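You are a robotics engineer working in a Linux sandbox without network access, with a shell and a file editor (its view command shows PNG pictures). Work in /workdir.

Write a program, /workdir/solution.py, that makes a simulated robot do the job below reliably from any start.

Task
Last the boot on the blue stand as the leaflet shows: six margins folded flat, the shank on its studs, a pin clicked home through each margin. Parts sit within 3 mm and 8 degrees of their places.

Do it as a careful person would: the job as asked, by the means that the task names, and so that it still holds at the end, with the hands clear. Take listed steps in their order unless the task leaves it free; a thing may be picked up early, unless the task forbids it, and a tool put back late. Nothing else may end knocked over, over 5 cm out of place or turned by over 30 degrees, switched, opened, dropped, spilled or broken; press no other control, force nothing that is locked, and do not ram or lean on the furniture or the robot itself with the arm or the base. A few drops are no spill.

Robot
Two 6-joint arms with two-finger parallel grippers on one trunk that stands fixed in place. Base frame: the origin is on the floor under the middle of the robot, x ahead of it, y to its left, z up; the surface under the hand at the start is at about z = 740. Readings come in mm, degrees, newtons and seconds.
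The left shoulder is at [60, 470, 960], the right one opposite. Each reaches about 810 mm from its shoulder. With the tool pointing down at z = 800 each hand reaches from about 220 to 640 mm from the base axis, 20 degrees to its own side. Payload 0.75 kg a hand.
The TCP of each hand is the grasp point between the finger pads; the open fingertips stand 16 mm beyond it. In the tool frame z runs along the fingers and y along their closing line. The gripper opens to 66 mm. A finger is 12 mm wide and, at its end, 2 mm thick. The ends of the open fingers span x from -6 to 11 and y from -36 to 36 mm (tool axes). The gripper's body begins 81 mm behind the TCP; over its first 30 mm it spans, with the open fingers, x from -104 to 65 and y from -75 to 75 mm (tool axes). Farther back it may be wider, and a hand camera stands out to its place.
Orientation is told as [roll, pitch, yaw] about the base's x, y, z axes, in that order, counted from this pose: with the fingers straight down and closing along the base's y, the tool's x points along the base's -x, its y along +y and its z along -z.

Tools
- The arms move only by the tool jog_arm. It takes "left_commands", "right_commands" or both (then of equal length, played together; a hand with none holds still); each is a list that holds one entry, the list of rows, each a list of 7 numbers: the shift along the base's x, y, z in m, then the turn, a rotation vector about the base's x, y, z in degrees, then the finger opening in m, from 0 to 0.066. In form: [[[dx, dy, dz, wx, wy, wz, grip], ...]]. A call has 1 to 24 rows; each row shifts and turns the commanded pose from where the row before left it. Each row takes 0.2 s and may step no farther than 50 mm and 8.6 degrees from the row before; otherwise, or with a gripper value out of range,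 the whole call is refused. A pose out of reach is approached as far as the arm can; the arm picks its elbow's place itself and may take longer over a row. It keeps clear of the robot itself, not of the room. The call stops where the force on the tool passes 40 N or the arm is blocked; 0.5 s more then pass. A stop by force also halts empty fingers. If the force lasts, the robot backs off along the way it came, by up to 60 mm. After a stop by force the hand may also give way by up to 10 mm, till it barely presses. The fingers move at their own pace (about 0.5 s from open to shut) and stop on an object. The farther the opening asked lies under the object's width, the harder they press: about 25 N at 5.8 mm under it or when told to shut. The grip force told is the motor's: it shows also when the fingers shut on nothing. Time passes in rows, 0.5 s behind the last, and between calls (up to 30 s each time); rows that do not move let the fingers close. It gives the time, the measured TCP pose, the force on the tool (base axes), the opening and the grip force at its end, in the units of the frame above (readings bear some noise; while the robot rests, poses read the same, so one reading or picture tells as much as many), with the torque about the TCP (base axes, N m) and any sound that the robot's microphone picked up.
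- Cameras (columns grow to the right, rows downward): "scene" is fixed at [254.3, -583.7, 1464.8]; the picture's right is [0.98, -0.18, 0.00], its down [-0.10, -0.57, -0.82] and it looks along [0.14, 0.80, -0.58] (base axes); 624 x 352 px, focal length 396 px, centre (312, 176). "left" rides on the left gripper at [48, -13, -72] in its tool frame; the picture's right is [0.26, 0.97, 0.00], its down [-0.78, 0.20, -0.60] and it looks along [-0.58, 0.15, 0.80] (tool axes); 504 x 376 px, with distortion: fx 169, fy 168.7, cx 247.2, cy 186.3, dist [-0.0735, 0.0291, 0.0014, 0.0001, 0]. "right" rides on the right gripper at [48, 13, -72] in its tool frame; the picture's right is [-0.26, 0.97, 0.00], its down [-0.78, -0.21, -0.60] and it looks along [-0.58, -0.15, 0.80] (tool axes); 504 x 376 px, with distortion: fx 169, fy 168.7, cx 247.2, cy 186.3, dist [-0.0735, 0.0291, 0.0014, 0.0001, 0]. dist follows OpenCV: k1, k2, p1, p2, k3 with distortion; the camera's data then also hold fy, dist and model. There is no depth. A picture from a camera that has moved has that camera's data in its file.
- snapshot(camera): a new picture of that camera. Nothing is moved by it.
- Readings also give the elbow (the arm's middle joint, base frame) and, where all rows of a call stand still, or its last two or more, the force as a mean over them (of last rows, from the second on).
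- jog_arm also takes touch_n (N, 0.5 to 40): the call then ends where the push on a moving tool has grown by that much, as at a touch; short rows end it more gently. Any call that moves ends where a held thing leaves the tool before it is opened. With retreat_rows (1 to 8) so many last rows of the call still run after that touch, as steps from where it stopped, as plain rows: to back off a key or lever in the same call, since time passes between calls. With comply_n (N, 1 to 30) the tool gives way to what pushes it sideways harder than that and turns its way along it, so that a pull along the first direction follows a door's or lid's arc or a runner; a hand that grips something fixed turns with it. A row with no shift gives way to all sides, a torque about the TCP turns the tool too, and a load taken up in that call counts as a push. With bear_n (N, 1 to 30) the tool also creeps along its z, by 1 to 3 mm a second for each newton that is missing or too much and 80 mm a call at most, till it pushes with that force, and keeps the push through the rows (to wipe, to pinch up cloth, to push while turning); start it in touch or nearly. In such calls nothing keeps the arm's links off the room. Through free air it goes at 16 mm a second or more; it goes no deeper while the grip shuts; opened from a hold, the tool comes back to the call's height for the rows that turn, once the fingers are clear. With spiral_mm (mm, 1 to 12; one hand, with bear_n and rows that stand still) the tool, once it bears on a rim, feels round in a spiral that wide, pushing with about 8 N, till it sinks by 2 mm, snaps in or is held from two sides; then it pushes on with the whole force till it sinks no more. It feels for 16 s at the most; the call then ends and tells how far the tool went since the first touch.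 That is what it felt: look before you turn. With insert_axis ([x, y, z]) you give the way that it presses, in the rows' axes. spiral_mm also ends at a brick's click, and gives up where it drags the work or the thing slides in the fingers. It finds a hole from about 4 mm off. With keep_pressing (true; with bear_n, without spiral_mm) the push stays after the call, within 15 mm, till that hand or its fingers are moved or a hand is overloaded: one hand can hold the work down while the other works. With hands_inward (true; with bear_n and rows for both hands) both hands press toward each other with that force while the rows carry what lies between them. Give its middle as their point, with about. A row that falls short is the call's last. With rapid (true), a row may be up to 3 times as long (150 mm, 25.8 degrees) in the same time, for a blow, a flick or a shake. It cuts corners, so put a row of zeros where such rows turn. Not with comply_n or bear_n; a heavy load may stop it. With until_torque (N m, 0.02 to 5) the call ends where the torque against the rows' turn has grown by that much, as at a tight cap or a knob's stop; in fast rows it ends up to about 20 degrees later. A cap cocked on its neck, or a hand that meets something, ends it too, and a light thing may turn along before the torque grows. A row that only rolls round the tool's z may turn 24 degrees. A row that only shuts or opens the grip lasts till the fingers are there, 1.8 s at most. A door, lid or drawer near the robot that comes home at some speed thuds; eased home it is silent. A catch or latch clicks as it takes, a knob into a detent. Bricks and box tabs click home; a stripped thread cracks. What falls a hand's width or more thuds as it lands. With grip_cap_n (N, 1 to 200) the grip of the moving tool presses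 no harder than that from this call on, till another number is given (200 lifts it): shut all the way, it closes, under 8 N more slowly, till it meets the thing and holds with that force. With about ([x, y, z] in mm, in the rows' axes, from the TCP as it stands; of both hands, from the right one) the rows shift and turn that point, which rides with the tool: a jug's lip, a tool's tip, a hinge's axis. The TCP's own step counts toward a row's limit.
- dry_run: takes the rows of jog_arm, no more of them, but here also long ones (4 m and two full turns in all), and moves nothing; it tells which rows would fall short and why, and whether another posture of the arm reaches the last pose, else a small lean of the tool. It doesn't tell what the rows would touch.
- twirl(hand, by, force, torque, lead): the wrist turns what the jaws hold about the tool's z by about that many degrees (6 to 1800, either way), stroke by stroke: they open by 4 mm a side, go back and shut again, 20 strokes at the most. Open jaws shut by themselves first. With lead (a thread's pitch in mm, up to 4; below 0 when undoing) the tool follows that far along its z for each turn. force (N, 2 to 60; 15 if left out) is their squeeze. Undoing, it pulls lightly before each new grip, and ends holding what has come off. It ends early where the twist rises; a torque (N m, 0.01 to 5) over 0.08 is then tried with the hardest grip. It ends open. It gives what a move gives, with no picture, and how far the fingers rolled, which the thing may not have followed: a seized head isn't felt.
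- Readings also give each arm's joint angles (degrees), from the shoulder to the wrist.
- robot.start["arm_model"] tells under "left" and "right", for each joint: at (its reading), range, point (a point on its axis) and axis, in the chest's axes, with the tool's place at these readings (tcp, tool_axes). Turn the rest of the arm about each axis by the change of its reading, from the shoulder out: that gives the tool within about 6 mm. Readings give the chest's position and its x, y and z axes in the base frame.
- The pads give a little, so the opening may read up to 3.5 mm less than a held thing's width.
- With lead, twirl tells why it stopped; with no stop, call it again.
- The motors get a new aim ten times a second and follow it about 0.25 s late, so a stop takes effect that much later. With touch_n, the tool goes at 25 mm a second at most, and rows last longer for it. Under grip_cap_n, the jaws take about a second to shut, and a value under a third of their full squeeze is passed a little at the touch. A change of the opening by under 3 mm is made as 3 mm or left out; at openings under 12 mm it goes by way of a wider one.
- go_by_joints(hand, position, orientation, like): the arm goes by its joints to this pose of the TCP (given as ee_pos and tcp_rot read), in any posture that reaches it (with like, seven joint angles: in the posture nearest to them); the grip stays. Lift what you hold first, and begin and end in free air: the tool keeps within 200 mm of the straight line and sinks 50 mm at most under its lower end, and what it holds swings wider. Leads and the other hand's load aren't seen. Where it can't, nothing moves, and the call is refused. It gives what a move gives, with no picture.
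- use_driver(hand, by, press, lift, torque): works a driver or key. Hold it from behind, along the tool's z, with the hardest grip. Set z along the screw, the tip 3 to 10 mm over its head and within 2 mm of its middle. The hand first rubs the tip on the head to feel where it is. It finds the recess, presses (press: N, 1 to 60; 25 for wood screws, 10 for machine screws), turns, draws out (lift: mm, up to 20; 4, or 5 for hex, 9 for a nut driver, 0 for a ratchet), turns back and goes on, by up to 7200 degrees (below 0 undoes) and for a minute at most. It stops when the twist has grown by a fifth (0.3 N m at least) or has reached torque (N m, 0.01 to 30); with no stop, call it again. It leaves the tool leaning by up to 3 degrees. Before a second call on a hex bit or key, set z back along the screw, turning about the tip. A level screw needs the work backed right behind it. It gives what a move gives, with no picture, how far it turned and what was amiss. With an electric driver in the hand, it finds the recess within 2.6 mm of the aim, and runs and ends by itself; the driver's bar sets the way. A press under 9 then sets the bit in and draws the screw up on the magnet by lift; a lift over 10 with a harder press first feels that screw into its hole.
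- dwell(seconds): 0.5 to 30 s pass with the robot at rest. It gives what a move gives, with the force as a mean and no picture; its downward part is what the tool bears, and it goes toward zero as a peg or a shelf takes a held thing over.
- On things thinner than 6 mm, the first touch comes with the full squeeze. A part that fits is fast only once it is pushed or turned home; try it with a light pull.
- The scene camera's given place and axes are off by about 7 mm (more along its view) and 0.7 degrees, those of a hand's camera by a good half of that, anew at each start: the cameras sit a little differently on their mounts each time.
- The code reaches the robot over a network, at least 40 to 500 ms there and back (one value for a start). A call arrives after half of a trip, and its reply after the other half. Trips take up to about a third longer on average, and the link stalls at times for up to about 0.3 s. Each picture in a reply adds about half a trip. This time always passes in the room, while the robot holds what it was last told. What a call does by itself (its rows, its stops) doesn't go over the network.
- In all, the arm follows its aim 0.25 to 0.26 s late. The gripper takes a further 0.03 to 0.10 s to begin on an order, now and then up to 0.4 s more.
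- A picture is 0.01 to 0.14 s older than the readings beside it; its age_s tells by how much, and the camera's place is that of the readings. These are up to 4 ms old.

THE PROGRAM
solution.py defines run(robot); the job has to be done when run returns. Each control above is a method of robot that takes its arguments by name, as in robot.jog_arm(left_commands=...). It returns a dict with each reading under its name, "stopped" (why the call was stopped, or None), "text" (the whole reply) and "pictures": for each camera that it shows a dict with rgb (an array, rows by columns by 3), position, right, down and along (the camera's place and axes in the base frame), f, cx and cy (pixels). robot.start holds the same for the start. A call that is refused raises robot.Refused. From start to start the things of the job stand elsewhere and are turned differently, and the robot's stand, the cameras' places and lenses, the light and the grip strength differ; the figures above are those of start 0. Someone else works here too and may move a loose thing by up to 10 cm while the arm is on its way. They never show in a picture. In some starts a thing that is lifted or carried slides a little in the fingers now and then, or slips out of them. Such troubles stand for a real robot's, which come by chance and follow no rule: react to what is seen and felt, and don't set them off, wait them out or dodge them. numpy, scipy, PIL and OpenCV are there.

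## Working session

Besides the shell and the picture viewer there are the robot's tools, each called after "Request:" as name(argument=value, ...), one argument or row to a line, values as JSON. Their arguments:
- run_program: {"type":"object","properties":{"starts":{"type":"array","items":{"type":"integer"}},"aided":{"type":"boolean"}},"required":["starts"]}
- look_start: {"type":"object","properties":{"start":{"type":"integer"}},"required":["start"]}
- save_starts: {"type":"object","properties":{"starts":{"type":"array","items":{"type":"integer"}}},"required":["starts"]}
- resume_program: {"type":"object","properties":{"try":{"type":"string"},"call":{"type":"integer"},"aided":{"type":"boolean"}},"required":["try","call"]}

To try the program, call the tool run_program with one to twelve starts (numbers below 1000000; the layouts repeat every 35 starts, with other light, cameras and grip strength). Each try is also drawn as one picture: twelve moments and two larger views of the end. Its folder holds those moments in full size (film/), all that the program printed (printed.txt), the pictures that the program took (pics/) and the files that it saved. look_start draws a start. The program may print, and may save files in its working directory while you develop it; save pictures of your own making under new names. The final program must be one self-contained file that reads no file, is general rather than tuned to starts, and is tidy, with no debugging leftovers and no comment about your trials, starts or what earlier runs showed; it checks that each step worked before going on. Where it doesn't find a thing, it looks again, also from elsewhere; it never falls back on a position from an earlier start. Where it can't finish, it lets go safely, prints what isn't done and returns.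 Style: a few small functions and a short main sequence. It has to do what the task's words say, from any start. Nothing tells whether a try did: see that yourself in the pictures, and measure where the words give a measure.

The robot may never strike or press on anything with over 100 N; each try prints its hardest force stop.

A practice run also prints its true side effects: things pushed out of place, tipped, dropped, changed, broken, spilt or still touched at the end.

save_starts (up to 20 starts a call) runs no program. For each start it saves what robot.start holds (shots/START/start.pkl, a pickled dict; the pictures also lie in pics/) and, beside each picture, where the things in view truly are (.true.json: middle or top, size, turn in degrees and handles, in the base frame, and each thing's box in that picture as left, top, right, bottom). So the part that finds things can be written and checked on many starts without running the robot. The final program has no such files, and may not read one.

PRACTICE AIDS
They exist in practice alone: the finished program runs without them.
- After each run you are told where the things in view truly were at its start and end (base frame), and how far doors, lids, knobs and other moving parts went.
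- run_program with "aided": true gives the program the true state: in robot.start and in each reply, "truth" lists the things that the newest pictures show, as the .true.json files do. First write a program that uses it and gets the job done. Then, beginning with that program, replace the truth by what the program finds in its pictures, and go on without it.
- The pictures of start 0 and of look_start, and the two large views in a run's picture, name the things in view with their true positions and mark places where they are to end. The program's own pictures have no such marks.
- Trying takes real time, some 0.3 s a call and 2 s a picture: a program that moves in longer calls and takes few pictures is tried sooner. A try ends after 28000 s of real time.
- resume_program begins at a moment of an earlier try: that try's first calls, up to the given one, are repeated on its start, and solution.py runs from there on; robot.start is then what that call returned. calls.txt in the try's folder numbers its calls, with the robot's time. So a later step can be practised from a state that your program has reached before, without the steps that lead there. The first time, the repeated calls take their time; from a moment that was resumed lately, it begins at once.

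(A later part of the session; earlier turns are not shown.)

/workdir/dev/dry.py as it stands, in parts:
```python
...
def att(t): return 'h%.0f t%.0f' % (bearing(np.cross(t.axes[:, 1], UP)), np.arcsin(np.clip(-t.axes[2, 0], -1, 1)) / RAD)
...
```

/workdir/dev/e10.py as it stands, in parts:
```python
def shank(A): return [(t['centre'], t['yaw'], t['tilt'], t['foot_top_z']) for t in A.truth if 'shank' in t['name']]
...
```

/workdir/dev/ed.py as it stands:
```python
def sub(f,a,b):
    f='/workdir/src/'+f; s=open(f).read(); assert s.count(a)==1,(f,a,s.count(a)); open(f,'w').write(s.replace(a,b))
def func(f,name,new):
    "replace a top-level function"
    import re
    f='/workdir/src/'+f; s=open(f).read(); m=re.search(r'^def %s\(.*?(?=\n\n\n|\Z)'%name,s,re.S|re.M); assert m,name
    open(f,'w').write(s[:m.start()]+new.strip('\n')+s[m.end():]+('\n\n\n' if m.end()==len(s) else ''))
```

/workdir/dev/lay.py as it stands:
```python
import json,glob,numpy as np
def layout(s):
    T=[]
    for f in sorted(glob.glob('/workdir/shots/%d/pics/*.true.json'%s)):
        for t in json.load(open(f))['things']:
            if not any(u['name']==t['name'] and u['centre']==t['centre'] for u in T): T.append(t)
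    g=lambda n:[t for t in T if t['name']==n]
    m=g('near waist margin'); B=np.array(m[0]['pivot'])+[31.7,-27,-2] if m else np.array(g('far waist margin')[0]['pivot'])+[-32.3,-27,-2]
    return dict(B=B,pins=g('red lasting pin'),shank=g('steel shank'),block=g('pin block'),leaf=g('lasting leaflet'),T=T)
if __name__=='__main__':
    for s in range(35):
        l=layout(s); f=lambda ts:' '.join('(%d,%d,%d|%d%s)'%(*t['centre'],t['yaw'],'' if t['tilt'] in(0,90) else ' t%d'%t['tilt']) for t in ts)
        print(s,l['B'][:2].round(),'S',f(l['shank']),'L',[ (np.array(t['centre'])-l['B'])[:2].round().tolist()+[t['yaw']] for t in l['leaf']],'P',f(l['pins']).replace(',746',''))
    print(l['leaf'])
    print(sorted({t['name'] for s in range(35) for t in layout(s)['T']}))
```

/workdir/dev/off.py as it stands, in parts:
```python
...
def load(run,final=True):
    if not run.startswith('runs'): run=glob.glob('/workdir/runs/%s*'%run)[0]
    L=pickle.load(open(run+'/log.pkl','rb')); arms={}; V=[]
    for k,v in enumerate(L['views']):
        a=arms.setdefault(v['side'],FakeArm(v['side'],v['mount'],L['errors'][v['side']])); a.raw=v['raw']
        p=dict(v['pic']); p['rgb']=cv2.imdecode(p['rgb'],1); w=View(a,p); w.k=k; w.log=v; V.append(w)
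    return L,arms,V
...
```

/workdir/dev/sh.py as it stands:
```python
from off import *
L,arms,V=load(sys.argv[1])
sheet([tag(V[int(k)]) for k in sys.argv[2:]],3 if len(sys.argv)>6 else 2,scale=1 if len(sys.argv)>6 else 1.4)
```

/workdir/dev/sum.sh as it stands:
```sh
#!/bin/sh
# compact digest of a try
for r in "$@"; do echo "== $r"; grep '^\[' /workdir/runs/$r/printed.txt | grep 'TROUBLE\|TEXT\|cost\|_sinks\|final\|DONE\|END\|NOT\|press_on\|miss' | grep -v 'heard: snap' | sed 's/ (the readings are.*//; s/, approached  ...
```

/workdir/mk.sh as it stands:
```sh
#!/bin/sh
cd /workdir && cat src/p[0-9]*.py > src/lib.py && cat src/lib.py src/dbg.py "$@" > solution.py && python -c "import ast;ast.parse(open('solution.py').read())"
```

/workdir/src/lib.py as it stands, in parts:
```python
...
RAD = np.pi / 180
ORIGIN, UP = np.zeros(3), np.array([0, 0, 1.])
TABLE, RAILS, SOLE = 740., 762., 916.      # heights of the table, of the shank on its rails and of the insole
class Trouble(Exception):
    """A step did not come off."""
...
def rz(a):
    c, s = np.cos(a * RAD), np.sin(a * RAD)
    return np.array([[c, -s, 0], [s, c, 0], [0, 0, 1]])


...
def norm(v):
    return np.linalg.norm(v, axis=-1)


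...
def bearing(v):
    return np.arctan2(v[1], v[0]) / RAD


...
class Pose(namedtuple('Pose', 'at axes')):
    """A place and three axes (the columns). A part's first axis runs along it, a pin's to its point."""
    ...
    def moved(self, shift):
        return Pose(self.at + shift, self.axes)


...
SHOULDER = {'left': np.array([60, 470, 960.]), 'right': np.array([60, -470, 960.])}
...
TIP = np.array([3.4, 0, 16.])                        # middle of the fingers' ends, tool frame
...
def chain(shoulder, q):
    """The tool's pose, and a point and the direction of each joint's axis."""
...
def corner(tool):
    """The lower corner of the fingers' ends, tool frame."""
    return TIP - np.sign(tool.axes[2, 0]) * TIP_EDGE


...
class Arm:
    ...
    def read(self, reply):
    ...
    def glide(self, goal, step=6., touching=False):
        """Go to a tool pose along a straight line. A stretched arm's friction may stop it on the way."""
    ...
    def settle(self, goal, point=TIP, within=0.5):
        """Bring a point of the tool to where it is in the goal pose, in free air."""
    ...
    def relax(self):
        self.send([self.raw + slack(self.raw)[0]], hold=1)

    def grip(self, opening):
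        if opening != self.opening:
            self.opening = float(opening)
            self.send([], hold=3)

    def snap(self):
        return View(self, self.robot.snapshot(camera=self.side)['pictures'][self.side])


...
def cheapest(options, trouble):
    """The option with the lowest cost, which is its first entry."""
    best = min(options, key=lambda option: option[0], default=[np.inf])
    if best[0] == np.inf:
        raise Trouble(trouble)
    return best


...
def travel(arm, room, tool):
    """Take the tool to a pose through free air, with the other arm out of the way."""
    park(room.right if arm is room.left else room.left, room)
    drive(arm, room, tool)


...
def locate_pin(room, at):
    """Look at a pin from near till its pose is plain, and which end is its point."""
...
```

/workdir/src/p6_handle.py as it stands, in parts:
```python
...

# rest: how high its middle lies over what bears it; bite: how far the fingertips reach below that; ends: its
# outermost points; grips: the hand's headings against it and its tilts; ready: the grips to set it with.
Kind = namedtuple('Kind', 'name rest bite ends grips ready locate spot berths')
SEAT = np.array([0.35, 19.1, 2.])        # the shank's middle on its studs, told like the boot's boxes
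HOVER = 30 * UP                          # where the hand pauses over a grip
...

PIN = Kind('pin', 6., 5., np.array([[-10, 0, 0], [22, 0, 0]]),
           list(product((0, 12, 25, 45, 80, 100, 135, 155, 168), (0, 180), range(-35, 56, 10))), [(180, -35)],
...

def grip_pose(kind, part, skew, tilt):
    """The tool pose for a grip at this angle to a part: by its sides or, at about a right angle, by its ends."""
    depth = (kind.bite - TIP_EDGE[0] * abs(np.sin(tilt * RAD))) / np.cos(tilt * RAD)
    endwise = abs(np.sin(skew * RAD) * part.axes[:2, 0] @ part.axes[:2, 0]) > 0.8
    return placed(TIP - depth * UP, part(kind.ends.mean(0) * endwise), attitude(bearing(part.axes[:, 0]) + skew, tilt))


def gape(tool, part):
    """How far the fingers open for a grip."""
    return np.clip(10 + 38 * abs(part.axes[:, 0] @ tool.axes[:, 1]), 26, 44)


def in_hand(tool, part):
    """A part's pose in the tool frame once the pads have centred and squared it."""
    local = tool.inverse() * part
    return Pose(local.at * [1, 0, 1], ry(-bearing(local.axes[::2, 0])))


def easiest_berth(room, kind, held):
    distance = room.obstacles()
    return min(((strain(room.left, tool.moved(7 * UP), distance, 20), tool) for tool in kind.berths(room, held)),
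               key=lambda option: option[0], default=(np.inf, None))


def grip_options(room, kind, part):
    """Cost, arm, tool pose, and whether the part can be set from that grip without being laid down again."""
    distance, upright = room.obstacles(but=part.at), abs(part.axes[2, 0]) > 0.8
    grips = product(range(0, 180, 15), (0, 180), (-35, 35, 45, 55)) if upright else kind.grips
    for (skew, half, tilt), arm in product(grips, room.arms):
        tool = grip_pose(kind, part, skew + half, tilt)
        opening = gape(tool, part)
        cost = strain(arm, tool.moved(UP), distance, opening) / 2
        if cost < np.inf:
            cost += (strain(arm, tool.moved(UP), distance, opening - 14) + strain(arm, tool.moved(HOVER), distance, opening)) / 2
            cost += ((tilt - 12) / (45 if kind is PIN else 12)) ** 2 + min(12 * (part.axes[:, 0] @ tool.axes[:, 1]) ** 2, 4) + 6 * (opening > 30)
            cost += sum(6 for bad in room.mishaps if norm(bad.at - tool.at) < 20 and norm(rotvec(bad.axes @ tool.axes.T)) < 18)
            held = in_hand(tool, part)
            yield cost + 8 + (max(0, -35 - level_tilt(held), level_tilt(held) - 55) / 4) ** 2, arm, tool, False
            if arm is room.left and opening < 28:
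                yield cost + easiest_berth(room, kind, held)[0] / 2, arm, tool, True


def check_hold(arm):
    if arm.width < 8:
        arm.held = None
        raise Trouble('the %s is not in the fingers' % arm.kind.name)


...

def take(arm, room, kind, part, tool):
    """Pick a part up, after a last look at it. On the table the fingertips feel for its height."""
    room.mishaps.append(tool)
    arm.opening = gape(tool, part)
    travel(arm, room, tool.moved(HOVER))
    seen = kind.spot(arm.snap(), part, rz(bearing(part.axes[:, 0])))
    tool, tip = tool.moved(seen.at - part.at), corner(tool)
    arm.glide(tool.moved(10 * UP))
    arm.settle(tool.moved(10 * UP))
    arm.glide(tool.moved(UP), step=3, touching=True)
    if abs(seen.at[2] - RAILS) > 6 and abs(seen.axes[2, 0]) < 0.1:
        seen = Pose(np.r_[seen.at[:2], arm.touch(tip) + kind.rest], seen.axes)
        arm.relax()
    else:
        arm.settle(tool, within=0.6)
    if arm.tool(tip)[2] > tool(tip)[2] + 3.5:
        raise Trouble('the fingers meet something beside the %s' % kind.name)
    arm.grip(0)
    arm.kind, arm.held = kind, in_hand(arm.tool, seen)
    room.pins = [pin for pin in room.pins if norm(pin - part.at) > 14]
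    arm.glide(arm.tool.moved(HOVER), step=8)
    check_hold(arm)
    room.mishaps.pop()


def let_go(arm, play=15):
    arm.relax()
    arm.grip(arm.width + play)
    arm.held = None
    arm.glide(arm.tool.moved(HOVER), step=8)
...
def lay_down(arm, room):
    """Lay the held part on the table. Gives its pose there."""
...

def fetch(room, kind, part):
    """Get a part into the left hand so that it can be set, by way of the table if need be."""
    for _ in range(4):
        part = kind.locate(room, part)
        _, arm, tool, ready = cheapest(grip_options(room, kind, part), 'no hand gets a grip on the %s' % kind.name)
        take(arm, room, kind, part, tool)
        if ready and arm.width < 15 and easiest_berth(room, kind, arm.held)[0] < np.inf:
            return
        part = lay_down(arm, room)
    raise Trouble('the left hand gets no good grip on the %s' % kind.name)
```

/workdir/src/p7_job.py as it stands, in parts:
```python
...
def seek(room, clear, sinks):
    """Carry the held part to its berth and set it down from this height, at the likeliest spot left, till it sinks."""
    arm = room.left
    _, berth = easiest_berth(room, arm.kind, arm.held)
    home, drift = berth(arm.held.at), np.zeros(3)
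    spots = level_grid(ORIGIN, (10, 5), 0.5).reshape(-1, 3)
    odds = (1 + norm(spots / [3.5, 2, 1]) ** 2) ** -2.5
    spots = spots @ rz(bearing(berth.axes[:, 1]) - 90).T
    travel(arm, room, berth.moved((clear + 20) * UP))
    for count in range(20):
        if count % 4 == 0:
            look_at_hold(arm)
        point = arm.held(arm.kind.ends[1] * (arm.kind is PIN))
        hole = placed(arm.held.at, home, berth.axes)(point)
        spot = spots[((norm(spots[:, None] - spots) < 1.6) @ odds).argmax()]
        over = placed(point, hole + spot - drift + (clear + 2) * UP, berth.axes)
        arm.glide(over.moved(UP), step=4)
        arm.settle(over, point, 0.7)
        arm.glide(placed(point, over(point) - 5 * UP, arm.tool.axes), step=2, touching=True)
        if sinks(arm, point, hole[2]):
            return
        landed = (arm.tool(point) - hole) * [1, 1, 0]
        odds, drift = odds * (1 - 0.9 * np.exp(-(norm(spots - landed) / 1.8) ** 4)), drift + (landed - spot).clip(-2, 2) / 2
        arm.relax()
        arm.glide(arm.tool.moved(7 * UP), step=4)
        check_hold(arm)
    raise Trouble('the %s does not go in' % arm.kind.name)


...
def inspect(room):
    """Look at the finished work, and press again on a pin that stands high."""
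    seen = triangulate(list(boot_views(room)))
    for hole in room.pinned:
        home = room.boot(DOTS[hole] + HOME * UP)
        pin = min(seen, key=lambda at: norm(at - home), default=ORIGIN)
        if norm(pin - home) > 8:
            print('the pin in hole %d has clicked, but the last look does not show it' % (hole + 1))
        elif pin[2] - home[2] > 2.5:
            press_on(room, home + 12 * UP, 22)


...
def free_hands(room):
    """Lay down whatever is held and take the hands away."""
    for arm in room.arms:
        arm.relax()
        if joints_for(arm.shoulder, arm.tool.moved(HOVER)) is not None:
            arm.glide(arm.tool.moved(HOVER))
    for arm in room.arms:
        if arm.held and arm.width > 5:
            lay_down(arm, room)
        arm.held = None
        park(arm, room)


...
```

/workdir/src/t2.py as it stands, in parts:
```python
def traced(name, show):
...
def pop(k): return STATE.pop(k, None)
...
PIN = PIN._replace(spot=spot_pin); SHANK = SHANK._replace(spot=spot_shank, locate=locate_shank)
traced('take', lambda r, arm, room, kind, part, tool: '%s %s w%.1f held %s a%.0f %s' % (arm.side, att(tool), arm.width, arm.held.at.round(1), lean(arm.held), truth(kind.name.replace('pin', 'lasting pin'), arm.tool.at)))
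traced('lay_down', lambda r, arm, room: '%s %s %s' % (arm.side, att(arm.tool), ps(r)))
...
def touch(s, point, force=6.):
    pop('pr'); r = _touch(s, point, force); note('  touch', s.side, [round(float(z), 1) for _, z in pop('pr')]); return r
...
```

```bash
cd /workdir && grep '^\[' runs/020_start52/printed.txt | cut -c1-200 | head -50; dev/sum.sh 020_start60 020_start67 020_start39
```

```text
[57 120s] calibrate [ 0.53  0.13 -0.15 -1.24  0.88  0.86 -0.21 -1.21  2.06  0.09 -0.02  0.04 -0.62  2.63  0.82] [ 0.82 -0.34  0.03 -2.09  0.84 -0.77 -0.55 -6.09  0.66  0.45 -0.13 -0.08  2.79  1.3  -3.
[57 120s]   best_shank 10 0.97 [542.  -17.7 762. ] y-87 e0
[57 120s]   best_shank 10 0.50 [ 634.9 -203.7  742. ] y-117 e0
[57 120s]   best_shank 10 0.64 [481.7 262.  921. ] y-117 e0
[57 120s] survey v26 shank [542.  -17.7 762. ] y-87 e0 pins [[590.0, 64.0, 747.0], [495.0, -171.0, 747.0], [473.0, -122.0, 745.0], [492.0, 13.0, 769.0], [508.0, -63.0, 753.0], [354.0, 187.0, 747.0]]
[65 143s]   touch left [918.7, 918.7]
[75 159s]   touch left [918.8, 918.8]
[87 176s]   touch left [918.8, 918.8]
[92 185s] fold_side v27 [74.1, -0.0, 76.6, 74.5, -0.0, -0.0]
[101 201s]   touch left [919.0, 918.8]
[111 217s]   touch left [919.2, 919.0]
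[124 235s]   touch left [918.0, 917.8]
[129 244s] fold_side v28 [-0.0, -0.0, -0.0, -0.0, -0.0, -0.0]
[136 264s]   best_shank 2 1.51 [543.  -18.7 762. ] y-89 e0
[136 264s]   best_shank 2 1.71 [543.  -18.7 762. ] y-90 e0
[136 264s] locate_shank v30 [543.  -18.7 762. ] y-90 e0 TRUE [543.0, -20.0, 762.0] y-90.0 t0
[136 264s] cheapest cost 16.1 (no hand gets a grip on the shank)
[138 271s]   best_shank 1 1.46 [543.  -18.7 762. ] y-90 e0
[138 271s] spot_shank v31 by [0. 0. 0.]
[154 289s] take right h60 t35 w11.8 held [ 5.9  0.  16.1] a-35 TRUE [543.0, -20.0, 762.0] y-90.0 t0
[159 298s]   touch right [745.6, 743.8, 743.8]
[162 303s] lay_down right h80 t36 [396.   62.1 742. ] y-100 e0
[170 325s]   best_shank 2 2.17 [394.3  68.6 742. ] y-102 e0
[170 325s]   best_shank 2 2.59 [395.3  68.3 741. ] y-102 e0
[170 325s] locate_shank v33 [395.3  68.3 741. ] y-102 e0 TRUE [397.0, 66.0, 742.0] y-103.0 t0
[173 334s]   best_shank 1 1.70 [395.2  67.9 741. ] y-102 e0
[173 334s] spot_shank v34 by [ 0.5 -0.   0. ]
[180 343s]   touch left [740.4]
[183 347s]   TROUBLE in take the shank is not in the fingers
[191 366s] TEXT ['heard: thud, thud, thud']
[217 415s]   best_shank 13 0.47 [404.6 188.6 762. ] y-3 e0
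[217 415s]   best_shank 13 0.54 [ 695.9 -125.8  742. ] y-177 e0
[217 415s]   best_shank 13 0.57 [521.6 287.7 921. ] y-75 e0
[217 415s] survey v47 shank [521.6 287.7 921. ] y-75 e0 pins [[492.0, 12.0, 770.0], [495.0, -172.0, 746.0], [474.0, -122.0, 745.0], [507.0, -65.0, 753.0], [588.0, 63.0, 747.0], [354.0, 187.0, 747.0]]
[224 444s]   best_shank 2 0.75 [514.5 281.8 923. ] y-63 e0
[224 444s]   best_shank 2 0.81 [513.8 282.  923. ] y-62 e0
[224 444s]   TROUBLE in locate_shank the shank is not plain to see
[245 487s] cheapest cost 13.4 (the left camera gets no view)
[257 510s]   best_shank 13 0.50 [404.5 186.6 762. ] y-3 e0
[257 510s]   best_shank 13 0.57 [404.9 191.4 742. ] y-177 e0
[257 510s]   best_shank 13 0.66 [507.4 273.1 921. ] y-93 e0
[257 510s] survey v62 shank [507.4 273.1 921. ] y-93 e0 pins [[472.0, -121.0, 746.0], [507.0, -64.0, 753.0], [491.0, 13.0, 769.0], [494.0, -171.0, 747.0], [354.0, 188.0, 747.0], [589.0, 63.0, 747.0]]
[263 533s]   best_shank 2 0.67 [511.1 286.9 919. ] y-93 e0
[263 533s]   best_shank 2 0.70 [511.7 287.4 919. ] y-93 e0
[263 533s]   TROUBLE in locate_shank the shank is not plain to see
[296 601s]   best_shank 13 0.65 [547.8 425.3 762. ] y-99 e0
[296 601s]   best_shank 13 0.54 [407.1 176.2 742. ] y-9 e0
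[296 601s]   best_shank 13 0.60 [507.8 243.  921. ] y-93 e0
[296 601s] survey v77 shank [547.8 425.3 762. ] y-99 e0 pins [[590.0, 64.0, 746.0], [495.0, -171.0, 747.0], [473.0, -122.0, 746.0], [491.0, 13.0, 769.0], [507.0, -63.0, 754.0], [354.0, 187.0, 747.0]]
[302 623s]   best_shank 2 0.56 [532.6 424.1 766. ] y-97 e0
== 020_start60
[167 279s] shank_sinks True 2.5 at [-0.4  0.7]
[183 299s] press_on 10:0.8
[259 426s] pin_sinks True h-89 t53 from [-0.2  0.5] to [0.1 0.7] 6:6.3 9:4.5 12:3.4 15:-0.3 15:-0.4
[293 478s] pin_sinks True h-90 t55 from [-0.2 -0.4] to [-0.2 -0.3] 6:6.7 9:4.6 12:3.4 15:-0.5 15:-0.7
[330 539s] pin_sinks True h-90 t55 from [ 0.1 -1.2] to [-0.1 -0.2] 6:8.0 9:7.9 12:4.3 15:2.6 18:-1.1 18:-1.2
[402 664s] pin_sinks True h-90 t53 from [0.3 0.5] to [-0.1  0.9] 6:7.6 9:5.5 12:4.7 15:4.2 18:3.5 21:0.1 21:0.0
[429 708s]   TROUBLE in take the fingers meet something beside the pin
[527 878s] pin_sinks True h-89 t55 from [ 0.5 -0.5] to [ 0.3 -0.1] 6:5.7 9:4.5 12:4.0 15:3.3 18:-0.1 18:-0.6
[596 994s] pin_sinks True h-87 t56 from [-1.3 -0.1] to [-0.2 -0.3] 6:7.7 9:5.7 12:4.0 15:3.9 18:3.8 21:4.2 24:4.2 27:4.1
[618 1021s] press_on 10:-1.9 13:-3.5
[624 1033s] final [[24.0, -0.8, 12.0], [-24.2, -0.8, 13.0], [20.6, 52.3, 12.4], [-28.6, -57.9, 6.8], [27.1, -53.5, 12.5], [-20.4, 52.6, 14.1]]
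[629 1042s] DONE
[629 1042s] END real 673 s, cpu 33 s, 91 pictures
== 020_start67
[188 324s] shank_sinks True 0.4 at [-0.1  0.1]
[206 348s] press_on 10:0.1
[272 476s] pin_sinks True h-89 t55 from [-0.2  0.2] to [0.1 0.4] 6:7.4 9:5.1 12:4.2 15:3.4 18:-0.9 18:-1.1
[280 492s]   TROUBLE in locate_pin a pin is not plain to see
[349 617s] pin_sinks True h-90 t55 from [0.1 0.8] to [-0.1  0.7] 6:7.2 9:4.3 12:4.0 15:3.2 18:0.6 18:-0.8
[391 688s] pin_sinks True h-89 t55 from [ 0.2 -0.4] to [-0.  -0.4] 6:6.8 9:4.3 12:3.3 15:2.5 18:-1.0 18:-1.0
[453 802s] pin_sinks True h-90 t55 from [ 0.1 -0.1] to [0.2 0.2] 6:5.4 9:3.6 12:-0.8 12:-0.9
[522 911s] pin_sinks True h-89 t55 from [0.4 0.4] to [0.4 0.6] 6:6.6 9:4.9 12:4.1 15:3.6 18:3.3 21:-0.7 21:-0.7
[532 935s] cheapest cost 19.4 (no hand gets a grip on the pin)
[589 1025s] pin_sinks True h-90 t56 from [ 0.1 -0.2] to [0.3 0.1] 6:7.3 9:5.0 12:4.1 15:3.5 18:0.0 18:-0.7
[598 1040s] final [[24.2, 0.3, 12.3], [21.1, 53.3, 12.0], [-23.8, 0.1, 12.5], [-27.7, -57.3, 8.6], [-19.7, 52.9, 13.0], [27.2, -53.0, 12.1]]
[604 1051s] DONE
[604 1051s] END real 673 s, cpu 33 s, 93 pictures
== 020_start39
[162 315s] shank_sinks True 2.0 at [-0.5  1.2]
[181 344s] press_on 10:0.9
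[252 492s] pin_sinks True h-90 t54 from [-0.1  0.7] to [-0.3  0.6] 6:5.2 9:4.1 12:3.4 15:2.7 18:-0.7 18:-0.7
[261 516s]   TROUBLE in locate_pin a pin is not plain to see
[328 660s] pin_sinks True h-89 t55 from [0.7 0.3] to [-0.2  0.1] 6:5.6 9:3.7 12:2.6 15:-1.2 15:-1.3
[368 731s] pin_sinks True h-90 t56 from [-0.4 -0.2] to [-0.3  0.3] 6:7.7 9:5.3 12:4.2 15:2.9 18:-1.0 18:-1.3
[435 856s] pin_sinks True h-90 t55 from [0.1 0. ] to [0.  0.4] 6:6.3 9:4.3 12:3.4 15:-0.5 15:-0.5
[498 988s] pin_sinks True h-89 t55 from [-0.2  0.3] to [-0.   0.6] 6:7.0 9:4.9 12:4.1 15:3.6 18:1.6 21:-0.7 21:-0.7
[569 1133s] pin_sinks True h-89 t55 from [-0.   0.2] to [0.  0.6] 6:7.2 9:5.2 12:4.2 15:3.3 18:-0.8 18:-0.9
[578 1150s] final [[24.6, -0.5, 11.2], [20.5, 52.6, 11.6], [-24.1, -0.4, 11.7], [-20.1, 52.2, 12.6], [-28.8, -54.5, 11.6], [27.4, -53.5, 11.5]]
[583 1161s] DONE
[583 1161s] END real 710 s, cpu 31 s, 90 pictures
```

```bash
cd /workdir/dev && cat > m3.py <<'EOF'
from off import *
from dry import att
import sys
L,arms,V=load(sys.argv[1]); a,b=int(sys.argv[2]),int(sys.argv[3])
for m in L['moves']:
    if a<=m['call']<=b:
        t=chain(SHOULDER[m['side']]+m['error'][12:],m['raw']+m['error'][:6])[0]
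        print(m['call'],m['side'][0],'tip',t(TIP).round(1),att(t),'roll %.1f'%(np.arcsin(t.axes[2,1])/RAD),'F',m['force'],'w %.1f o %.1f'%(m['width'],m['opening']))
EOF
python m3.py 020_start52 170 192; python sh.py 020_start52 32 33 34 35
```

```text
171 l tip [393.3  67.3 771.1] h-117 t15 roll -0.4 F [ 2.2 -2.7  5.2] w 25.8 o 26.0
172 l tip [394.6  68.7 768.7] h-117 t15 roll -0.4 F [ 0.9 -0.2  6. ] w 25.8 o 26.0
174 l tip [396.2  67.2 749.5] h-117 t15 roll -0.1 F [-11.8  13.6   5.2] w 25.8 o 26.0
175 l tip [394.6  68.1 748.6] h-118 t15 roll -0.5 F [-14.8  15.7   4.1] w 25.8 o 26.0
176 l tip [395.8  66.7 748.6] h-118 t15 roll -0.2 F [-8.3  9.7  5.1] w 25.8 o 26.0
177 l tip [394.3  66.8 748.7] h-118 t15 roll -0.6 F [-12.   11.8   3.4] w 25.8 o 26.0
178 l tip [394.9  67.4 749. ] h-118 t15 roll -0.7 F [-14.9  13.2   3.4] w 25.8 o 26.0
179 l tip [395.   68.2 741.6] h-117 t15 roll 0.0 F [ 3.2 -0.9 11.2] w 26.0 o 26.0
180 l tip [395.1  68.1 741.6] h-118 t15 roll 0.1 F [-4.   5.1 15.7] w 26.3 o 26.0
181 l tip [394.5  68.6 741.9] h-118 t15 roll -0.2 F [-11.    9.6  -0.3] w 25.8 o 26.0
182 l tip [395.4  67.6 744.4] h-118 t15 roll 0.2 F [-2.1  1.   1.3] w 7.6 o 0.0
183 l tip [395.3  68.6 771.4] h-118 t15 roll -0.3 F [-1.7  1.7 -9.5] w 7.6 o 0.0
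184 l tip [396.1  67.9 772.7] h-118 t15 roll 0.0 F [ 7.8 -7.6 -0.6] w 7.6 o 0.0
185 l tip [396.9  68.4 801.1] h-118 t15 roll 0.2 F [-2.   3.4 -9.3] w 7.6 o 0.0
186 r tip [ 288.9 -464.3 1040. ] h-0 t1 roll -0.4 F [-6.5 -1.9 -6.9] w 26.9 o 26.8
187 r tip [ 289.3 -463.8 1072.5] h0 t1 roll -0.4 F [-10.3  -2.2 -10.1] w 26.9 o 26.8
188 l tip [ 288.8  468.5 1039.7] h-1 t-0 roll 0.8 F [12.8 -1.3  5.3] w 7.6 o 0.0
189 l tip [ 286.2  471.  1040.3] h-0 t-0 roll 1.0 F [13.3 -1.7  5.1] w 7.6 o 0.0
190 r tip [ 289.4 -468.5 1032. ] h0 t0 roll -0.1 F [-0.6  0.5  6.8] w 26.9 o 26.8
191 l tip [522.6 241.5 961. ] h-80 t20 roll -0.6 F [-20.    8.5  -3.8] w 66.1 o 66.0
```

View /workdir/v/a.png

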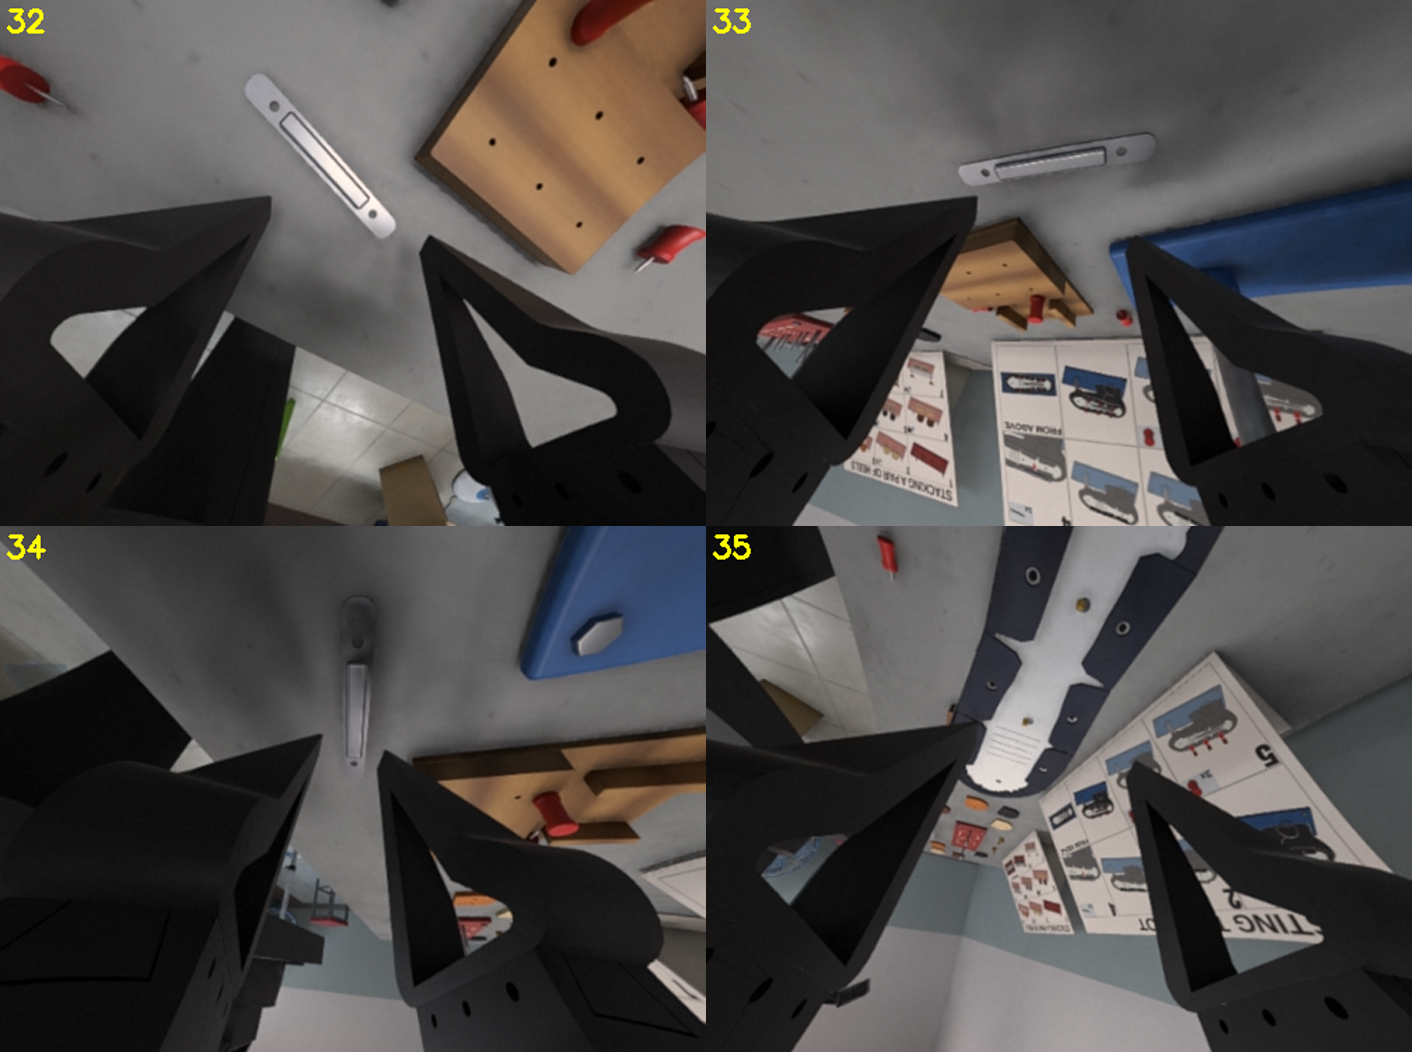

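```bash
cd /workdir/dev && python - <<'EOF'
from off import *
from dry import att
for run in ('020_start52','020_start60','020_start67','018_start38'):
    L,arms,V=load(run); M=L['moves']
    for a,b in zip(M,M[1:]):
        if a['side']==b['side'] and a['opening']>20 and b['opening']==0 and b['width']>3:
            ta,tb=(chain(SHOULDER[m['side']]+m['error'][12:],m['raw']+m['error'][:6])[0] for m in (a,b))
            print(run[-2:],b['call'],b['side'][0],att(ta),ta(corner(ta)).round(1),(tb(TIP)-ta(TIP)).round(1),b['width'])
EOF
```

```text
52 153 r h60 t35 [542.6 -21.7 759.8] [1.3 0.2 0.9] 11.8
52 182 l h-118 t15 [396.7  72.8 740.7] [ 0.9 -0.9  2.5] 7.6
60 153 l h-75 t25 [436.8 -13.4 757.3] [-0.   0.1 -0.2] 11.8
60 212 r h126 t15 [260.1 -76.7 741.3] [-0.  -0.1 -0. ] 10.5
60 242 l h80 t-35 [ 292.9 -110.8  742.6] [-0.3  0.1  0. ] 10.5
60 276 l h-77 t-35 [263.9 190.1 741.4] [0.2 0.1 0.3] 10.5
60 317 l h-84 t-35 [296.5 106.4 741.5] [-0.9 -0.2 -0.3] 10.5
60 354 r h-159 t15 [ 367.4 -131.4  741.2] [ 0.2 -0.3  0.1] 10.5
60 386 l h79 t-36 [ 288.3 -104.2  742.4] [-0.4  1.  -0.1] 10.5
60 479 r h119 t15 [ 487.  -140.1  741.4] [-0.9 -0.8 -0.2] 10.5
60 509 l h79 t-35 [ 290.5 -105.2  742.3] [ 0.4 -0.2  0.2] 10.5
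60 549 r h-99 t-25 [382.8  42.5 742.4] [ 0.2 -0.1  0. ] 10.5
60 575 l h88 t-35 [ 297.8 -112.6  745.2] [-0.4 -0.1  0.2] 10.5
67 150 r h75 t20 [492.6 -75.1 758.8] [-0.4 -0.  -0.3] 11.8
67 179 l h46 t20 [347.3  46.3 739.7] [-0.1  0.5  0.2] 11.8
67 229 l h-156 t15 [299.2  54.8 739.8] [-0.2  0.1  0.1] 10.4
67 255 l h-119 t-35 [349.5 179.  740.6] [0.2 0.1 0.1] 10.4
67 336 l h-135 t-35 [369.5 124.3 740.3] [-0.  -0.1  0.2] 10.4
67 374 l h-156 t-35 [398.8  41.5 741. ] [-1.8 -1.8  1.3] 10.6
67 411 r h15 t15 [ 425.4 -174.3  741.1] [0.1 0.2 0.2] 10.4
67 437 l h81 t-35 [318.1 -94.8 740.2] [ 0.2 -0.1  0.1] 10.6
67 475 r h93 t15 [ 497.1 -203.6  740.1] [-0.1 -0.3  0. ] 10.4
67 503 l h80 t-35 [318.9  10.2 740.4] [-0.2  0.1 -0. ] 10.6
67 542 r h75 t56 [570.9 -59.  741.1] [-0.1 -0.  -0.1] 10.6
67 571 l h-80 t-36 [314.8 154.5 740.5] [ 0.2 -0.2  0.2] 10.6
38 151 r h91 t25 [496.6 -70.6 759.9] [-0.  -0.8  0.1] 12.0
38 180 l h61 t25 [344.   77.2 739.9] [0.5 0.1 0.3] 11.8
38 226 l h174 t15 [286.1 129.9 739.4] [ 0.1 -0.2 -0. ] 10.8
38 248 l h79 t-35 [317.3  80.2 740.5] [ 0.4  0.  -0.1] 10.8
38 289 r h146 t15 [ 318.6 -173.5  740.4] [ 0.2 -0.4 -0.1] 10.8
38 321 l h100 t-35 [ 316.2 -126.4  739.8] [-0.1 -1.3  1. ] 10.8
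38 368 l h81 t-26 [348.5 -60.5 740. ] [-0.7 -0.7  0.1] 10.8
38 425 l h-120 t-35 [343.9 114.1 740.1] [ 0.2 -0.3 -0. ] 10.8
38 466 l h-15 t35 [373.6  76.  739.8] [ 0.5 -0.2  0.4] 10.6
38 491 l h-99 t-35 [344.  251.4 740.5] [0.5 0.1 0.2] 10.6
38 525 r h24 t5 [ 375.8 -197.5  740.4] [ 0.3 -0.5  0.4] 10.8
38 557 l h80 t-34 [315.7 -57.7 739.9] [ 0.2  0.6 -0. ] 10.8
38 596 r h20 t15 [ 474.2 -193.7  741.4] [-0.   0.   0.1] 10.8
38 628 l h81 t-35 [321.  -95.4 740. ] [-0.  -0.2  0.3] 10.8
```

```bash
cd /workdir && grep '^\[' runs/020_start67/printed.txt | cut -c1-220 | grep -B3 -A8 TROUBLE; echo; grep '^\[' runs/020_start39/printed.txt | cut -c1-220 | grep -B3 -A8 TROUBLE; echo;  grep '^\[' runs/020_start60/printed.txt | cut -c1-220 | grep -B5 -A24 TROUBLE
```

```text
[259 462s] spot_pin v45 by [ 0.3 -0.5  0. ] at [492.6 118.1 952.4] TRUE [491.0, 119.0, 953.0] y77.0 t1
[271 474s] TEXT ['heard: snap']
[272 476s] pin_sinks True h-89 t55 from [-0.2  0.2] to [0.1 0.4] 6:7.4 9:5.1 12:4.2 15:3.4 18:-0.9 18:-1.1
[280 492s]   TROUBLE in locate_pin a pin is not plain to see
[314 551s] survey v60 shank [492.8 -71.9 762. ] y-87 e0 pins [[500.0, -200.0, 746.0], [430.0, -172.0, 745.0], [399.0, 44.0, 747.0], [569.0, -56.0, 746.0], [372.0, 125.0, 748.0]]
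[321 574s] locate_pin v62 [372.7 124.  746.1] y45 e0 shaft [0.14, 0.3, 0.01, 0.08] TRUE [375.0, 129.0, 746.0] y46.0 t90
[324 584s] spot_pin v63 by [-0.3  0.5  0. ] 
[334 594s]   touch left [740.3, 740.2]
[337 598s] take left h-135 t-35 w10.4 held [ 3.4  0.  12.5] a35 TRUE [375.0, 129.0, 746.0] y46.0 t90
[340 606s] spot_pin v64 by [-0.3 -0.5 -0. ] at [488.  171.6 954.7] TRUE [486.0, 173.0, 955.0] y96.0 t1
[348 615s] TEXT ['heard: snap']
[349 617s] pin_sinks True h-90 t55 from [0.1 0.8] to [-0.1  0.7] 6:7.2 9:4.3 12:4.0 15:3.2 18:0.6 18:-0.8

[238 474s] spot_pin v42 by [-0.5  0.2 -0. ] at [497.2 169.9 958.8] TRUE [493.0, 171.0, 959.0] y124.0 t1
[251 491s] TEXT ['heard: snap']
[252 492s] pin_sinks True h-90 t54 from [-0.1  0.7] to [-0.3  0.6] 6:5.2 9:4.1 12:3.4 15:2.7 18:-0.7 18:-0.7
[261 516s]   TROUBLE in locate_pin a pin is not plain to see
[293 584s] survey v57 shank [494.7 -21.3 762. ] y-87 e0 pins [[548.0, -132.0, 746.0], [407.0, 109.0, 750.0], [593.0, -46.0, 747.0], [357.0, 150.0, 748.0], [355.0, 75.0, 748.0]]
[300 611s] locate_pin v59 [353.8  74.2 746.9] y-81 e0 shaft [0.16, 0.14, 0.01, 0.0] TRUE [353.0, 69.0, 746.0] y9.0 t90
[303 618s] spot_pin v60 by [ 0.2 -0.2  0. ] 
[308 625s]   touch left [741.6, 741.5]
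[311 630s] take left h99 t-35 w10.4 held [ 3.4  0.  12. ] a35 TRUE [353.0, 69.0, 746.0] y9.0 t90
[315 643s] spot_pin v61 by [-0.7  0.3  0. ] at [492.8 222.8 954.8] TRUE [488.0, 223.0, 956.0] y-135.0 t1
[327 658s] TEXT ['heard: snap']
[328 660s] pin_sinks True h-89 t55 from [0.7 0.3] to [-0.2  0.1] 6:5.6 9:3.7 12:2.6 15:-1.2 15:-1.3

[390 651s] spot_pin v57 by [-1.7 -0.3  0. ] at [380.  174.6 959.9] TRUE [384.0, 169.0, 959.0] y74.0 t2
[401 663s] TEXT ['heard: snap']
[402 664s] pin_sinks True h-90 t53 from [0.3 0.5] to [-0.1  0.9] 6:7.6 9:5.5 12:4.7 15:4.2 18:3.5 21:0.1 21:0.0
[411 684s] locate_pin v59 [392.6  46.4 749.3] y-84 e11 shaft [0.01, 0.0, 0.22, 0.0] TRUE [399.0, 37.0, 747.0] y16.0 t93
[415 697s] spot_pin v60 by [ 2.5 -0.  -0.5] 
[429 708s]   TROUBLE in take the fingers meet something beside the pin
[462 768s] survey v73 shank [437.1 -18.3 762. ] y-87 e0 pins [[486.0, -138.0, 746.0], [385.0, 45.0, 748.0]]
[468 783s] locate_pin v75 [ 485.3 -136.8  746.5] y119 e0 shaft [0.18, 0.04, 0.0, 0.02] TRUE [487.0, -135.0, 746.0] y120.0 t90
[470 787s] spot_pin v76 by [0.3 0.  0. ] 
[477 795s]   touch right [741.2, 741.2]
[480 798s] take right h119 t15 w10.5 held [ 2.7 -0.  11.3] a165 TRUE [487.0, -135.0, 746.0] y120.0 t90
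[485 813s]   touch right [742.4, 742.4]
[488 817s] lay_down right h-100 t15 [ 293.2 -109.2  746. ] y-100 e0
[492 824s] locate_pin v78 [ 290.4 -108.8  747.8] y-101 e0 shaft [0.0, 0.03, 0.17, 0.29] TRUE [295.0, -117.0, 746.0] y170.0 t90
[497 838s] spot_pin v79 by [-1.2 -0.8  0. ] 
[507 848s]   touch left [742.1, 742.1]
[510 851s] take left h79 t-35 w10.5 held [ 3.5  0.  12.7] a35 TRUE [295.0, -117.0, 746.0] y170.0 t90
[513 863s] spot_pin v80 by [-0.3 -0.2  0. ] at [387.3 227.9 957.6] TRUE [391.0, 223.0, 958.0] y59.0 t2
[526 877s] TEXT ['heard: snap']
[527 878s] pin_sinks True h-89 t55 from [ 0.5 -0.5] to [ 0.3 -0.1] 6:5.7 9:4.5 12:4.0 15:3.3 18:-0.1 18:-0.6
[536 898s] locate_pin v82 [385.6  45.3 747.1] y-87 e0 shaft [0.34, 0.23, 0.02, 0.0] TRUE [391.0, 36.0, 746.0] y-175.0 t91
[541 912s] spot_pin v83 by [ 0.5 -0.3  0. ] 
[547 918s]   touch right [741.8, 741.8]
[550 922s] take right h-99 t-25 w10.5 held [ 3.2  0.  12.2] a-155 TRUE [391.0, 36.0, 746.0] y-175.0 t91
[555 931s]   touch right [744.6, 743.5, 743.5]
[558 934s] lay_down right h-79 t-25 [ 291.3 -111.5  746. ] y-80 e0
[562 940s] locate_pin v85 [ 291.5 -110.3  747.1] y-80 e0 shaft [0.0, 0.04, 0.35, 0.3] TRUE [298.0, -118.0, 746.0] y-170.0 t90
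[567 954s] spot_pin v86 by [-1.2 -0.2  0. ] 
[573 960s]   touch left [742.4, 742.3]
[576 964s] take left h88 t-35 w10.5 held [-2.4  0.  11.6] a35 TRUE [298.0, -118.0, 746.0] y-170.0 t90
```

```bash
cd /workdir/dev && cat > /tmp/e.py <<'EOF'
import sys; sys.path.insert(0,'/workdir/dev')
from ed import *
f='p6_handle.py'
sub(f,"""# rest: how high its middle lies over what bears it; bite: how far the fingertips reach below that; ends: its
# outermost points; grips: the hand's headings against it and its tilts; ready: the grips to set it with.
Kind = namedtuple('Kind', 'name rest bite ends grips ready locate spot berths')""",
"""# rest: how high its middle lies over what bears it; bite: how far the fingertips reach below that; width: the least
# opening of a sound grip; ends: its outermost points; grips: the hand's headings against it and its tilts; ready: the
# grips to set it with.
Kind = namedtuple('Kind', 'name rest bite width ends grips ready grip_cost locate spot berths')""")
s=open('/workdir/src/'+f).read()
a,b=s.index("PIN = Kind("),s.index("def grip_pose")
s=s[:a]+'''def pin_grip_cost(pin, slant, tilt):
    return ((tilt - 12) / 45) ** 2 + min(12 * slant ** 2, 4) + 6 * (slant > 0.5)


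def shank_grip_cost(shank, slant, tilt):
    """Off its rails, slanted fingers ride up over the shank's thin edge."""
    return ((tilt - 12) / 12) ** 2 + (25 if abs(shank.at[2] - RAILS) < 6 else 200) * slant ** 2


PIN = Kind('pin', 6., 5., 7., np.array([[-10, 0, 0], [22, 0, 0]]),
           list(product((0, 12, 25, 45, 80, 100, 135, 155, 168), (0, 180), range(-35, 56, 10))), [(180, -35)],
           pin_grip_cost, lambda room, pin: locate_pin(room, pin.at), spot_pin, pin_berths)
SHANK = Kind('shank', 2., 3.5, 9.5, np.array([[-48, 0, 0], [48, 0, 0]]),
             list(product((0, 15, 30, 150, 165), (0, 180), range(-10, 41, 5))), [(0, 15), (180, 15)],
             shank_grip_cost, locate_shank, spot_shank, shank_berths)


'''+s[b:]
open('/workdir/src/'+f,'w').write(s)
sub(f,"cost += ((tilt - 12) / (45 if kind is PIN else 12)) ** 2 + min(12 * (part.axes[:, 0] @ tool.axes[:, 1]) ** 2, 4) + 6 * (opening > 30)",
"cost += kind.grip_cost(part, abs(part.axes[:, 0] @ tool.axes[:, 1]), tilt)")
func(f,'check_hold','''
def check_hold(arm):
    if arm.width < arm.kind.width:
        raise Trouble('the %s has slipped' % arm.kind.name)
''')
func(f,'take','''
def take(arm, room, kind, part, tool):
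    """Pick a part up after a last look at it; off the rails the fingertips feel for its height. False for a poor grip."""
    room.mishaps.append(tool)
    arm.opening = gape(tool, part)
    travel(arm, room, tool.moved(HOVER))
    seen = kind.spot(arm.snap(), part, rz(bearing(part.axes[:, 0])))
    tool, tip = tool.moved(seen.at - part.at), corner(tool)
    arm.glide(tool.moved(10 * UP))
    arm.settle(tool.moved(10 * UP))
    arm.glide(tool.moved(UP), step=3, touching=True)
    if abs(seen.at[2] - RAILS) > 6 and abs(seen.axes[2, 0]) < 0.1:
        seen = Pose(np.r_[seen.at[:2], arm.touch(tip) + kind.rest], seen.axes)
        arm.relax()
    else:
        arm.settle(tool, within=0.6)
    if arm.tool(tip)[2] < tool(tip)[2] + 3.5:
        arm.grip(0)
    if arm.opening or arm.width < kind.width:
        arm.grip(gape(tool, part))
        arm.glide(arm.tool.moved(HOVER), step=8)
        return False
    arm.kind, arm.held = kind, in_hand(arm.tool, seen)
    room.pins = [pin for pin in room.pins if norm(pin - part.at) > 14]
    arm.glide(arm.tool.moved(HOVER), step=8)
    check_hold(arm)
    room.mishaps.pop()
    return True
''')
func(f,'fetch','''
def fetch(room, kind, part):
    """Get a part into the left hand so that it can be set, by way of the table if need be."""
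    for _ in range(5):
        part = kind.locate(room, part)
        _, arm, tool, ready = cheapest(grip_options(room, kind, part), 'no hand gets a grip on the %s' % kind.name)
        if take(arm, room, kind, part, tool):
            if ready and arm.width < 15 and easiest_berth(room, kind, arm.held)[0] < np.inf:
                return
            part = lay_down(arm, room)
    raise Trouble('the left hand gets no good grip on the %s' % kind.name)
''')
sub('p7_job.py',"if arm.held and arm.width > 5:","if arm.held:")
sub('p7_job.py',"""        arm.held = None
        park""","        park")
sub('p7_job.py',"if norm(pin - home) > 8:","if norm(pin - home) > 12:")
sub('t2.py',"""traced('take', lambda r, arm, room, kind, part, tool: '%s""","""traced('take', lambda r, arm, room, kind, part, tool: 'NOT HELD %s %s' % (arm.side, att(tool)) if not r else '%s""")
EOF
python /tmp/e.py; cd .. && ./mk.sh src/t2.py && tail -c 300 src/p6_handle.py | cat -A | tail -5; cd dev; python dry.py 17 4
```

```text
                return$
            part = lay_down(arm, room)$
    raise Trouble('the left hand gets no good grip on the %s' % kind.name)$
$
$
17 r h75 t40 17 lay [396.  94.] h80 t40 3 | l! h92 t-35 1 | r h51 t55 46 | r h102 t15 8 | r h16 t45 15 | l! h-7 t45 1 | r h-1 t15 8 1s
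4 l! h-75 t25 11 | l! h-114 t-35 1 | l h0 t45 22 | l! h99 t-35 5 | r h59 t45 11 | r h150 t15 8 | r h-21 t45 9 1s
```

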